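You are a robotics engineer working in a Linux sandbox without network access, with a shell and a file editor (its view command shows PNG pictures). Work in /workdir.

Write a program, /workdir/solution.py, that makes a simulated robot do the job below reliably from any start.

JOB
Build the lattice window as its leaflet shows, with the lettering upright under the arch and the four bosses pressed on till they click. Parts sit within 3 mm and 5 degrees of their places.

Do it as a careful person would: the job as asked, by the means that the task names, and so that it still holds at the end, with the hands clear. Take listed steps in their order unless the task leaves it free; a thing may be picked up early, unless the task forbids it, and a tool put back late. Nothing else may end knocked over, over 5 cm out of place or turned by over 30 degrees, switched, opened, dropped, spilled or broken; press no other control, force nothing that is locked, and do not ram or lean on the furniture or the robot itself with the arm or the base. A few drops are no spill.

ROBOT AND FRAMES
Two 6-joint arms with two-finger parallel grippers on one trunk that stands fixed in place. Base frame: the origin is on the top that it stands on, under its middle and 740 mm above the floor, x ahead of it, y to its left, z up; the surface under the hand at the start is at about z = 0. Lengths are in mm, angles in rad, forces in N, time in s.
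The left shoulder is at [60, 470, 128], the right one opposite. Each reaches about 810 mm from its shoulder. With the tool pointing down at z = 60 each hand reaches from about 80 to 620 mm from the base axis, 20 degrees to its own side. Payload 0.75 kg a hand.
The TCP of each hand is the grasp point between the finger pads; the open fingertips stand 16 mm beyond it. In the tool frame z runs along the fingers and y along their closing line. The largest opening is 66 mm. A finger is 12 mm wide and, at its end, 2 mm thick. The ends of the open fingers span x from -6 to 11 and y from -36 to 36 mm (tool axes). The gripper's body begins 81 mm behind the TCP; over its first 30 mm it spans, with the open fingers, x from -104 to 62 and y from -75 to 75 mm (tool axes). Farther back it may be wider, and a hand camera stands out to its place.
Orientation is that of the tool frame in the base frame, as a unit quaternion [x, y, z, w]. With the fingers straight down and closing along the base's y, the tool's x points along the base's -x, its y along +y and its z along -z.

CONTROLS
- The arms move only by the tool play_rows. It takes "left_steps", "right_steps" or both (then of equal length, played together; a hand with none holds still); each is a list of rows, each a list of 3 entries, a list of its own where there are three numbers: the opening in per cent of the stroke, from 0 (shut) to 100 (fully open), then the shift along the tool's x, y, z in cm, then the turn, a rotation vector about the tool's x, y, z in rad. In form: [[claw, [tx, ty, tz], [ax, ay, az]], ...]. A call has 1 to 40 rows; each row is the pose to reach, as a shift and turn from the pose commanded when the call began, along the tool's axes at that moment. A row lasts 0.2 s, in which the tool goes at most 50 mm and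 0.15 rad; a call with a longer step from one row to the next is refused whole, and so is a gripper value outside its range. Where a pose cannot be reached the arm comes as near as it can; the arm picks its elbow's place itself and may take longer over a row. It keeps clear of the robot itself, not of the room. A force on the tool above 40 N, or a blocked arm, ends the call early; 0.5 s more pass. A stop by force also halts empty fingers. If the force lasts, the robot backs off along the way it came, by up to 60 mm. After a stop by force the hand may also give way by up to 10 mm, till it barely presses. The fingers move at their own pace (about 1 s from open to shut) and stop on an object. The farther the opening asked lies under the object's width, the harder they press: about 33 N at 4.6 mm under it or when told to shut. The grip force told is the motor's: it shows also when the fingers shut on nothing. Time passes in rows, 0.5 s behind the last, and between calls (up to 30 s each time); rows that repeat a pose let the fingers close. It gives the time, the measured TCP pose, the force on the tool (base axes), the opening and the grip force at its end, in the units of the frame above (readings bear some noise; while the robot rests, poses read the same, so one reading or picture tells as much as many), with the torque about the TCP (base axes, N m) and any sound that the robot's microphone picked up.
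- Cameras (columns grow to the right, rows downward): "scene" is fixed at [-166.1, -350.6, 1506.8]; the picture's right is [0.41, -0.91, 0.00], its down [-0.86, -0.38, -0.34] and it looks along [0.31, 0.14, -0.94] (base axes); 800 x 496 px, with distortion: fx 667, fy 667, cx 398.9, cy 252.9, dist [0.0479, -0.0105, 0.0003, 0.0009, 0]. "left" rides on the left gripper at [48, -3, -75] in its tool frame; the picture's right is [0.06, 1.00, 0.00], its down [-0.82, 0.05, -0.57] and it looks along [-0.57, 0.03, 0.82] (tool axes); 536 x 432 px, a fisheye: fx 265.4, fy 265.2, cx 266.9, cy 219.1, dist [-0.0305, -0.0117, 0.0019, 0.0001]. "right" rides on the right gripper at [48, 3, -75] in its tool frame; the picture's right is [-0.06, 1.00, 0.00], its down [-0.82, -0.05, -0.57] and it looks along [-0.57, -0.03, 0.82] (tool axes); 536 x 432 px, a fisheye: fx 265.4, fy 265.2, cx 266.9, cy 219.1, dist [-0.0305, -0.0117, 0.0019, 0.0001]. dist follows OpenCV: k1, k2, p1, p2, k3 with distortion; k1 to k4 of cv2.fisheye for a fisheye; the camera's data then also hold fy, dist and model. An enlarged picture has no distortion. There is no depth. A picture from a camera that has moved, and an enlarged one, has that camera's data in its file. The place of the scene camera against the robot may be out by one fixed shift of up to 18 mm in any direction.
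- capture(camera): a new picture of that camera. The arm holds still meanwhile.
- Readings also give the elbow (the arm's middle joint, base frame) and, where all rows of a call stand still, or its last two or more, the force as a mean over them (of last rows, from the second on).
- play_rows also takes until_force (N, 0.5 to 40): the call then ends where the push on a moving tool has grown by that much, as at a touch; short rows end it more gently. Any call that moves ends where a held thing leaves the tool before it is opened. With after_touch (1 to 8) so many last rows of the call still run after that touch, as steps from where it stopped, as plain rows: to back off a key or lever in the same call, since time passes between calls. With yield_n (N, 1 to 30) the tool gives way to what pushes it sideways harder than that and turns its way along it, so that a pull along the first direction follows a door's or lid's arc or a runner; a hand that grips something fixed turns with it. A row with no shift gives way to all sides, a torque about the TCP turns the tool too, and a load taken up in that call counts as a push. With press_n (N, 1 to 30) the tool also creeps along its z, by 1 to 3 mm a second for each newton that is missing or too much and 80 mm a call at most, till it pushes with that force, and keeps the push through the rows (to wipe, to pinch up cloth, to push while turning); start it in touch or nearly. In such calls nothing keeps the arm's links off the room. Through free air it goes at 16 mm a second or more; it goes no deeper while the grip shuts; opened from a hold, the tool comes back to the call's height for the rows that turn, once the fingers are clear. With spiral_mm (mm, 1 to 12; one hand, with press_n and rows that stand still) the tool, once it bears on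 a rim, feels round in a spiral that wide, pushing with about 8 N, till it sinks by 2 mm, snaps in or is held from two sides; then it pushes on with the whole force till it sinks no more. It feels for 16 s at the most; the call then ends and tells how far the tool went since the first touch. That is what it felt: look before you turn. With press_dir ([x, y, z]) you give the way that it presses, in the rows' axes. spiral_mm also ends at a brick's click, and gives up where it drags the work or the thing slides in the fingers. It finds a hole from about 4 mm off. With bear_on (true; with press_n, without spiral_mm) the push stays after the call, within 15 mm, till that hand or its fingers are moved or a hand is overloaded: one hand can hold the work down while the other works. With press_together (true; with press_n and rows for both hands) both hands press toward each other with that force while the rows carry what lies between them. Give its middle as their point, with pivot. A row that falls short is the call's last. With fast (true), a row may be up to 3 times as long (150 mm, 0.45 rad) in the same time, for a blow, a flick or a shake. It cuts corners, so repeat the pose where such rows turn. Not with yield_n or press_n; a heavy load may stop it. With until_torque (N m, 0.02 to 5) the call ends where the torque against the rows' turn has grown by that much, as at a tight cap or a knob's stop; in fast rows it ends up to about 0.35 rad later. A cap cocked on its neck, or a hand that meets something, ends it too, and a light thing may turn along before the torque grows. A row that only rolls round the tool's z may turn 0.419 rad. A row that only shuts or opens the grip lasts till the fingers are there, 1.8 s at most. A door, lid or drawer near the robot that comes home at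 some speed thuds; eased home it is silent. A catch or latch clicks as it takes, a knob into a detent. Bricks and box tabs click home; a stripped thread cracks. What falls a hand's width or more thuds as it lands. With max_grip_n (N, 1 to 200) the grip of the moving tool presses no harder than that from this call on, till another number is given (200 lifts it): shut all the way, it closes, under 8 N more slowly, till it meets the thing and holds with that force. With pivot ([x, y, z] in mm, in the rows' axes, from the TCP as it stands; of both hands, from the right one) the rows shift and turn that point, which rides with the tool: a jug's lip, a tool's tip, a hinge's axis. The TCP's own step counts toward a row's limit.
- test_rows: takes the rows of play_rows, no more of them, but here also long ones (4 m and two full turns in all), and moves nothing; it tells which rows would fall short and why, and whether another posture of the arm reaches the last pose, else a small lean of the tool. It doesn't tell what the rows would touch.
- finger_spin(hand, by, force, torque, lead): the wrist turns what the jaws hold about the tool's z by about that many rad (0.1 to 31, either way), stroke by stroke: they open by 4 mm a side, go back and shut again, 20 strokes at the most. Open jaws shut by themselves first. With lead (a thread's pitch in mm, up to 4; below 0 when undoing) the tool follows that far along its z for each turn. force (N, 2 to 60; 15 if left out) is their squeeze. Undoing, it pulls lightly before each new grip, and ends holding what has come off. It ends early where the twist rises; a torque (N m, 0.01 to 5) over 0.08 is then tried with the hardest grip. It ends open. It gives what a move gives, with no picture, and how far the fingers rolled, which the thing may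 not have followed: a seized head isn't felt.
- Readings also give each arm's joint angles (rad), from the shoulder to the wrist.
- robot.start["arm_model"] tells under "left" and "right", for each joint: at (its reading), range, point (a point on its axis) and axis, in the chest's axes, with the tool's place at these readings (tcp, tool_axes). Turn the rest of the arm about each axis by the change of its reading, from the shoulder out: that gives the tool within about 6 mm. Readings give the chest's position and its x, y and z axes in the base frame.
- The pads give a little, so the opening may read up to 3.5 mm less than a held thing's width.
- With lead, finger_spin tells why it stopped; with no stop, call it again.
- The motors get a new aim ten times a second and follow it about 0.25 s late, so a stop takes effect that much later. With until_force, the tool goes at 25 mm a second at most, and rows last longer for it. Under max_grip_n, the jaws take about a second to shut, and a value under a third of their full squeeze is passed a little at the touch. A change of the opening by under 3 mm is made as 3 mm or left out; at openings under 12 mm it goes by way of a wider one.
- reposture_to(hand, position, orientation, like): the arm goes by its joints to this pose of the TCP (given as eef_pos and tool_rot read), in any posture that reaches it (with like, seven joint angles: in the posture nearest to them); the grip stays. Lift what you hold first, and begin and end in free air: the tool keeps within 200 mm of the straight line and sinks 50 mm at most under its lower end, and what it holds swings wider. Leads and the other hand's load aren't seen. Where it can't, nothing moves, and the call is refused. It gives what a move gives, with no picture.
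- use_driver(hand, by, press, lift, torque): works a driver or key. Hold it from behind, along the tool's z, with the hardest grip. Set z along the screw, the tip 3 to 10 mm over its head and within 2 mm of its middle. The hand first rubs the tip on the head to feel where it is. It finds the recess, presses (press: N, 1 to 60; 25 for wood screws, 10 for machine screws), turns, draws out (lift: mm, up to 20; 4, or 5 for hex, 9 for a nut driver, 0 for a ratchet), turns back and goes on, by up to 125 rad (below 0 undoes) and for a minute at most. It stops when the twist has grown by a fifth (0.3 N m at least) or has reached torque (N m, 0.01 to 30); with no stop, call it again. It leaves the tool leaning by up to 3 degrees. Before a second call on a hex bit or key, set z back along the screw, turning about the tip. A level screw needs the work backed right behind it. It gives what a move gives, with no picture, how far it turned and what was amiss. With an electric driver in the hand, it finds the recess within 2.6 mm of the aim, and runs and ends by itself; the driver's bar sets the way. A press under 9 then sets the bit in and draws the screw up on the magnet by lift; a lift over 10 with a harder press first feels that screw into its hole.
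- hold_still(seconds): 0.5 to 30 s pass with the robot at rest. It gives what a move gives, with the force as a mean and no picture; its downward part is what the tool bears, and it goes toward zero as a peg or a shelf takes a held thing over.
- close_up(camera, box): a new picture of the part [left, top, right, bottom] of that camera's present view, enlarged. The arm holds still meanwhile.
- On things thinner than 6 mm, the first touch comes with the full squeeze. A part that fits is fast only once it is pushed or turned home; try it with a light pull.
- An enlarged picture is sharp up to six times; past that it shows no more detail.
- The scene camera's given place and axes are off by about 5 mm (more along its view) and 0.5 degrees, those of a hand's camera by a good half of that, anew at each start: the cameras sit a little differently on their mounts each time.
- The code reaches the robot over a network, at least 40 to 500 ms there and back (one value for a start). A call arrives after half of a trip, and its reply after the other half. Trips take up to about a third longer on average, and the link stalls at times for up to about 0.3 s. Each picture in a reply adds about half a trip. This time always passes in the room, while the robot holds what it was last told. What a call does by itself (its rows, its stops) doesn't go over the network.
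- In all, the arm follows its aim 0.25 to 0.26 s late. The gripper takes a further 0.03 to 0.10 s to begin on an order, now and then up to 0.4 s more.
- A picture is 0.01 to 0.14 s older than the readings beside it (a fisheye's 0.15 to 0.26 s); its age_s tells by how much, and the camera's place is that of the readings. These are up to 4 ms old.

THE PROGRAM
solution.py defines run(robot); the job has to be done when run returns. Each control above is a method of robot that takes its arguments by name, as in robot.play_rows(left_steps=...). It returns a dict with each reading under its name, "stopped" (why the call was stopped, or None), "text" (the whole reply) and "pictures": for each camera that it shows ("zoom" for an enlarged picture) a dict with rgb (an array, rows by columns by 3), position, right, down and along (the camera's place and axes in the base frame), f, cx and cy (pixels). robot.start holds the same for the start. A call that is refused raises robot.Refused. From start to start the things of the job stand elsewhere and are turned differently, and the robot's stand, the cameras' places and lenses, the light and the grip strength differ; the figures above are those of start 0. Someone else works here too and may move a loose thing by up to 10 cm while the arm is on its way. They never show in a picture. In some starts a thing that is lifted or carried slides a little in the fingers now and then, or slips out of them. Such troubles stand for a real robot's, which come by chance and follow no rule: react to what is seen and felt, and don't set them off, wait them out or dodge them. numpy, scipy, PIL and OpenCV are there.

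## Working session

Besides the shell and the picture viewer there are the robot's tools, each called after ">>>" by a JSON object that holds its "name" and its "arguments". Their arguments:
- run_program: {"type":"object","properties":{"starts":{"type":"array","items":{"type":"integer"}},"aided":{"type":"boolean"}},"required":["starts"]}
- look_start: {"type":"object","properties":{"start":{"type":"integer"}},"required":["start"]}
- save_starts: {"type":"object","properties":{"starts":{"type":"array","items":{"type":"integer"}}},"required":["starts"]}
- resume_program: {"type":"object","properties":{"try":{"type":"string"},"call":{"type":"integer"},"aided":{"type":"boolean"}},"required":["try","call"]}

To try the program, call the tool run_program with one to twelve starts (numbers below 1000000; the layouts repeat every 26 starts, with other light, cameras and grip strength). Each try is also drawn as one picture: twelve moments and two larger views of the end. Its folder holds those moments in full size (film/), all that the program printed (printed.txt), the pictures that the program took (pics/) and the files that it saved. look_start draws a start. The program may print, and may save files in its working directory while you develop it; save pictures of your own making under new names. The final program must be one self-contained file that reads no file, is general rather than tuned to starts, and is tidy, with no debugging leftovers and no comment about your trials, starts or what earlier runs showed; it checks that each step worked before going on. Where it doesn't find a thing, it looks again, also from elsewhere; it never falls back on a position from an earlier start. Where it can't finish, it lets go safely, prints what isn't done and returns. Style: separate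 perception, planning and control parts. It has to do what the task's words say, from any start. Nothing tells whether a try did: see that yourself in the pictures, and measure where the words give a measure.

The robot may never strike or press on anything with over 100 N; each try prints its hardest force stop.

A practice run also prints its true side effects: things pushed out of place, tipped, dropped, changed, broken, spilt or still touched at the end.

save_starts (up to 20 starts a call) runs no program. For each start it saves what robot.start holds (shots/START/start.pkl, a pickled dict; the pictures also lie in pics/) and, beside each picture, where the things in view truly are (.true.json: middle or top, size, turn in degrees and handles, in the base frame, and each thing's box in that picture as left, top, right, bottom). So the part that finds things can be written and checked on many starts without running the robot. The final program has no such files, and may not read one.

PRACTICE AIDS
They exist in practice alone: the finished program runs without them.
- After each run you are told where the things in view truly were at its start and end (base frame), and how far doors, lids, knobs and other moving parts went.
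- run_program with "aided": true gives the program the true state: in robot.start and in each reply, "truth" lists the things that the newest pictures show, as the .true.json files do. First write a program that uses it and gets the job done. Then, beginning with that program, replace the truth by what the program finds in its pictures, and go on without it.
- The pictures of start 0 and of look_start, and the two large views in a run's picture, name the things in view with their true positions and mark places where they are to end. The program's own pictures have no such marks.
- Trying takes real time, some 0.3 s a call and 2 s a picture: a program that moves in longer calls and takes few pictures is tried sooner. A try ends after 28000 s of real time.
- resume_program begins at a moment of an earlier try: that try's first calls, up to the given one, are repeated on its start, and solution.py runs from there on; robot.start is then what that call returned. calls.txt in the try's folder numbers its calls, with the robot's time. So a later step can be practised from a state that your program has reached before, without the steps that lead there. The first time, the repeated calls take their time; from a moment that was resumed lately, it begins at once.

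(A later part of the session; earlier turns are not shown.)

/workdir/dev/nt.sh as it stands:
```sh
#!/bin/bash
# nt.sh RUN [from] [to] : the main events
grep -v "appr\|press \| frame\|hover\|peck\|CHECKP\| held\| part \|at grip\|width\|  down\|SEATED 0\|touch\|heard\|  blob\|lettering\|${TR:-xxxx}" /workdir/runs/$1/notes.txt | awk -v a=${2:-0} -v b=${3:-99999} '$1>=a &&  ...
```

>>> {"name": "run_program", "arguments": {"starts": [45,49,51,47]}}

```text
start 45: the program ran to its end; ended at 1382 s after 697 calls; force stops 0; side effects: none; picture: runs/028_start45/film.png
truly, at the start (base frame, mm): long lattice bar middle [139.0, 19.0, 8.0], turned -61.0 degrees; long lattice bar middle [155.0, 245.0, 8.0], turned 122.0 degrees; long lattice bar middle [467.0, 142.0, 8.0], turned 74.0 degrees; flowered lattice bar middle [383.0, -208.0, 8.0], turned -1.0 degrees; flowered lattice bar middle [203.0, -182.0, 8.0], turned -27.0 degrees; flowered lattice bar middle [461.0, -421.0, 8.0], turned -86.0 degrees; flowered lattice bar middle [404.0, -299.0, 8.0], turned -168.0 degrees; window jamb middle [253.0, -371.0, 8.0], turned 178.0 degrees; window jamb middle [290.0, -441.0, 8.0], turned -178.0 degrees; window sill middle [336.0, 335.0, 8.0], turned -83.0 degrees; arched lintel middle [527.0, 395.0, 8.0], turned -120.0 degrees; corner boss middle [447.0, -120.0, 8.0], turned -87.0 degrees; corner boss middle [611.0, -292.0, 8.0], turned 145.0 degrees; corner boss middle [502.0, -179.0, 8.0], turned 60.0 degrees; window frame middle [320.0, 0.0, 24.0], turned -90.0 degrees; window leaflet middle [633.0, -46.0, 133.0], turned -89.0 degrees
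truly, at the end (base frame, mm): long lattice bar middle [282.0, 0.0, 14.0], turned -90.0 degrees; long lattice bar middle [320.0, 0.0, 14.0], turned 90.0 degrees; long lattice bar middle [358.0, 0.0, 14.0], turned 90.0 degrees; flowered lattice bar middle [319.0, -57.0, 14.0], turned 0.0 degrees; flowered lattice bar middle [319.0, -19.0, 14.0], turned -180.0 degrees; flowered lattice bar middle [319.0, 57.0, 14.0], turned 0.0 degrees; flowered lattice bar middle [320.0, 19.0, 14.0], turned -180.0 degrees; window jamb middle [319.0, 103.0, 30.0], turned 0.0 degrees; window jamb middle [320.0, -103.0, 30.0], turned -180.0 degrees; window sill middle [235.0, 0.0, 30.0], turned -90.0 degrees; arched lintel middle [416.0, 0.0, 30.0], turned -90.0 degrees; corner boss middle [236.0, -104.0, 47.0], turned 135.0 degrees; corner boss middle [404.0, -103.0, 47.0], turned 140.0 degrees; corner boss middle [403.0, 103.0, 47.0], turned 5.0 degrees; corner boss middle [235.0, 102.0, 47.0], turned -178.0 degrees
Trying again, since the long bar is not where it was.
The window is built.

start 49: the program ran to its end; ended at 1131 s after 589 calls; force stops 0; side effects: none; picture: runs/028_start49/film.png
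truly, at the start (base frame, mm): long lattice bar middle [242.0, 374.0, 8.0], turned -109.0 degrees; long lattice bar middle [93.0, 141.0, 8.0], turned 47.0 degrees; long lattice bar middle [330.0, 295.0, 8.0], turned -93.0 degrees; flowered lattice bar middle [199.0, -166.0, 8.0], turned 162.0 degrees; flowered lattice bar middle [421.0, -220.0, 8.0], turned 4.0 degrees; flowered lattice bar middle [526.0, -389.0, 8.0], turned -151.0 degrees; flowered lattice bar middle [143.0, -287.0, 8.0], turned 156.0 degrees; window jamb middle [320.0, -412.0, 8.0], turned -15.0 degrees; window jamb middle [299.0, -562.0, 8.0], turned -18.0 degrees; window sill middle [376.0, 315.0, 8.0], turned -93.0 degrees; arched lintel middle [494.0, 312.0, 8.0], turned -67.0 degrees; corner boss middle [425.0, -168.0, 8.0], turned 172.0 degrees; corner boss middle [501.0, 38.0, 8.0], turned 8.0 degrees; corner boss middle [405.0, -279.0, 8.0], turned -136.0 degrees; corner boss middle [367.0, -346.0, 8.0], turned -97.0 degrees; window frame middle [320.0, 0.0, 24.0], turned -90.0 degrees
truly, at the end (base frame, mm): long lattice bar middle [283.0, 0.0, 14.0], turned -90.0 degrees; long lattice bar middle [359.0, 0.0, 14.0], turned 90.0 degrees; long lattice bar middle [321.0, 0.0, 14.0], turned -90.0 degrees; flowered lattice bar middle [321.0, -19.0, 14.0], turned -180.0 degrees; flowered lattice bar middle [321.0, 19.0, 14.0], turned 0.0 degrees; flowered lattice bar middle [321.0, 58.0, 14.0], turned 180.0 degrees; flowered lattice bar middle [321.0, -57.0, 14.0], turned 0.0 degrees; window jamb middle [321.0, 103.0, 30.0], turned -180.0 degrees; window jamb middle [321.0, -103.0, 30.0], turned 0.0 degrees; window sill middle [238.0, 0.0, 30.0], turned -90.0 degrees; arched lintel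 middle [417.0, 0.0, 30.0], turned -90.0 degrees; corner boss middle [237.0, 103.0, 47.0], turned 151.0 degrees; corner boss middle [405.0, 103.0, 47.0], turned 13.0 degrees; corner boss middle [237.0, -103.0, 47.0], turned -90.0 degrees; corner boss middle [405.0, -103.0, 47.0], turned -68.0 degrees
The window is built.

start 51: the program ran to its end; ended at 1451 s after 821 calls; force stops 0; side effects: none; picture: runs/028_start51/film.png
truly, at the start (base frame, mm): long lattice bar middle [57.0, 125.0, 8.0], turned -153.0 degrees; long lattice bar middle [226.0, 326.0, 8.0], turned 73.0 degrees; long lattice bar middle [307.0, 336.0, 8.0], turned -92.0 degrees; flowered lattice bar middle [283.0, -156.0, 8.0], turned -175.0 degrees; flowered lattice bar middle [262.0, -474.0, 8.0], turned 138.0 degrees; flowered lattice bar middle [274.0, -275.0, 8.0], turned 178.0 degrees; flowered lattice bar middle [270.0, -220.0, 8.0], turned 5.0 degrees; window jamb middle [277.0, -321.0, 8.0], turned -2.0 degrees; window jamb middle [292.0, -379.0, 8.0], turned -4.0 degrees; window sill middle [402.0, 399.0, 8.0], turned -106.0 degrees; arched lintel middle [528.0, 377.0, 8.0], turned -99.0 degrees; corner boss middle [445.0, -38.0, 8.0], turned -85.0 degrees; corner boss middle [537.0, -262.0, 8.0], turned 166.0 degrees; corner boss middle [478.0, 57.0, 8.0], turned 57.0 degrees; corner boss middle [398.0, -211.0, 8.0], turned 37.0 degrees; window frame middle [320.0, 50.0, 24.0], turned -90.0 degrees
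truly, at the end (base frame, mm): long lattice bar middle [321.0, 50.0, 14.0], turned -90.0 degrees; long lattice bar middle [358.0, 49.0, 14.0], turned 90.0 degrees; long lattice bar middle [282.0, 50.0, 14.0], turned -90.0 degrees; flowered lattice bar middle [320.0, 68.0, 14.0], turned 180.0 degrees; flowered lattice bar middle [320.0, 107.0, 14.0], turned 0.0 degrees; flowered lattice bar middle [321.0, 31.0, 14.0], turned 0.0 degrees; flowered lattice bar middle [320.0, -8.0, 14.0], turned 0.0 degrees; window jamb middle [320.0, -54.0, 30.0], turned 0.0 degrees; window jamb middle [321.0, 152.0, 30.0], turned 180.0 degrees; window sill middle [237.0, 49.0, 30.0], turned -90.0 degrees; arched lintel middle [417.0, 48.0, 30.0], turned -90.0 degrees; corner boss middle [404.0, -54.0, 47.0], turned -24.0 degrees; corner boss middle [237.0, 153.0, 47.0], turned 45.0 degrees; corner boss middle [405.0, 152.0, 47.0], turned 66.0 degrees; corner boss middle [236.0, -53.0, 47.0], turned 67.0 degrees
The window is built.

start 47: the program ran to its end; ended at 2016 s after 1040 calls; force stops 0; side effects: none; picture: runs/028_start47/film.png
truly, at the start (base frame, mm): long lattice bar middle [114.0, 143.0, 8.0], turned -86.0 degrees; long lattice bar middle [215.0, 166.0, 8.0], turned -86.0 degrees; long lattice bar middle [159.0, 249.0, 8.0], turned 95.0 degrees; flowered lattice bar middle [181.0, -314.0, 8.0], turned 53.0 degrees; flowered lattice bar middle [540.0, -457.0, 8.0], turned 95.0 degrees; flowered lattice bar middle [417.0, -321.0, 8.0], turned 12.0 degrees; flowered lattice bar middle [323.0, -449.0, 8.0], turned -1.0 degrees; window jamb middle [372.0, -493.0, 8.0], turned 0.0 degrees; window jamb middle [261.0, -631.0, 8.0],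 turned 88.0 degrees; window sill middle [350.0, 179.0, 8.0], turned 96.0 degrees; arched lintel middle [452.0, 257.0, 8.0], turned -86.0 degrees; corner boss middle [271.0, -323.0, 8.0], turned -166.0 degrees; corner boss middle [393.0, -256.0, 8.0], turned -7.0 degrees; corner boss middle [414.0, -604.0, 8.0], turned 86.0 degrees; corner boss middle [459.0, -542.0, 8.0], turned 155.0 degrees; window frame middle [320.0, -100.0, 24.0], turned -90.0 degrees
truly, at the end (base frame, mm): long lattice bar middle [359.0, -101.0, 14.0], turned -90.0 degrees; long lattice bar middle [321.0, -101.0, 14.0], turned -90.0 degrees; long lattice bar middle [283.0, -101.0, 14.0], turned -90.0 degrees; flowered lattice bar middle [321.0, -158.0, 14.0], turned 0.0 degrees; flowered lattice bar middle [321.0, -44.0, 14.0], turned 180.0 degrees; flowered lattice bar middle [321.0, -82.0, 14.0], turned 0.0 degrees; flowered lattice bar middle [321.0, -120.0, 14.0], turned 0.0 degrees; window jamb middle [320.0, -205.0, 30.0], turned 0.0 degrees; window jamb middle [320.0, 2.0, 30.0], turned -180.0 degrees; window sill middle [236.0, -102.0, 30.0], turned -90.0 degrees; arched lintel middle [169.0, 6.0, 25.0], turned -91.0 degrees; corner boss middle [271.0, -323.0, 8.0], turned -166.0 degrees; corner boss middle [386.0, -302.0, 8.0], turned -52.0 degrees; corner boss middle [414.0, -604.0, 8.0], turned 86.0 degrees; corner boss middle [459.0, -542.0, 8.0], turned 155.0 degrees; window frame middle [320.0, -101.0, 24.0], turned -90.0 degrees
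Trying again, since the boss slipped out of the fingers.
Trying again, since the lintel slipped out of the fingers.
The window is not finished: no lintel lies within reach; not in place: 1 x lintel, 4 x boss.
```

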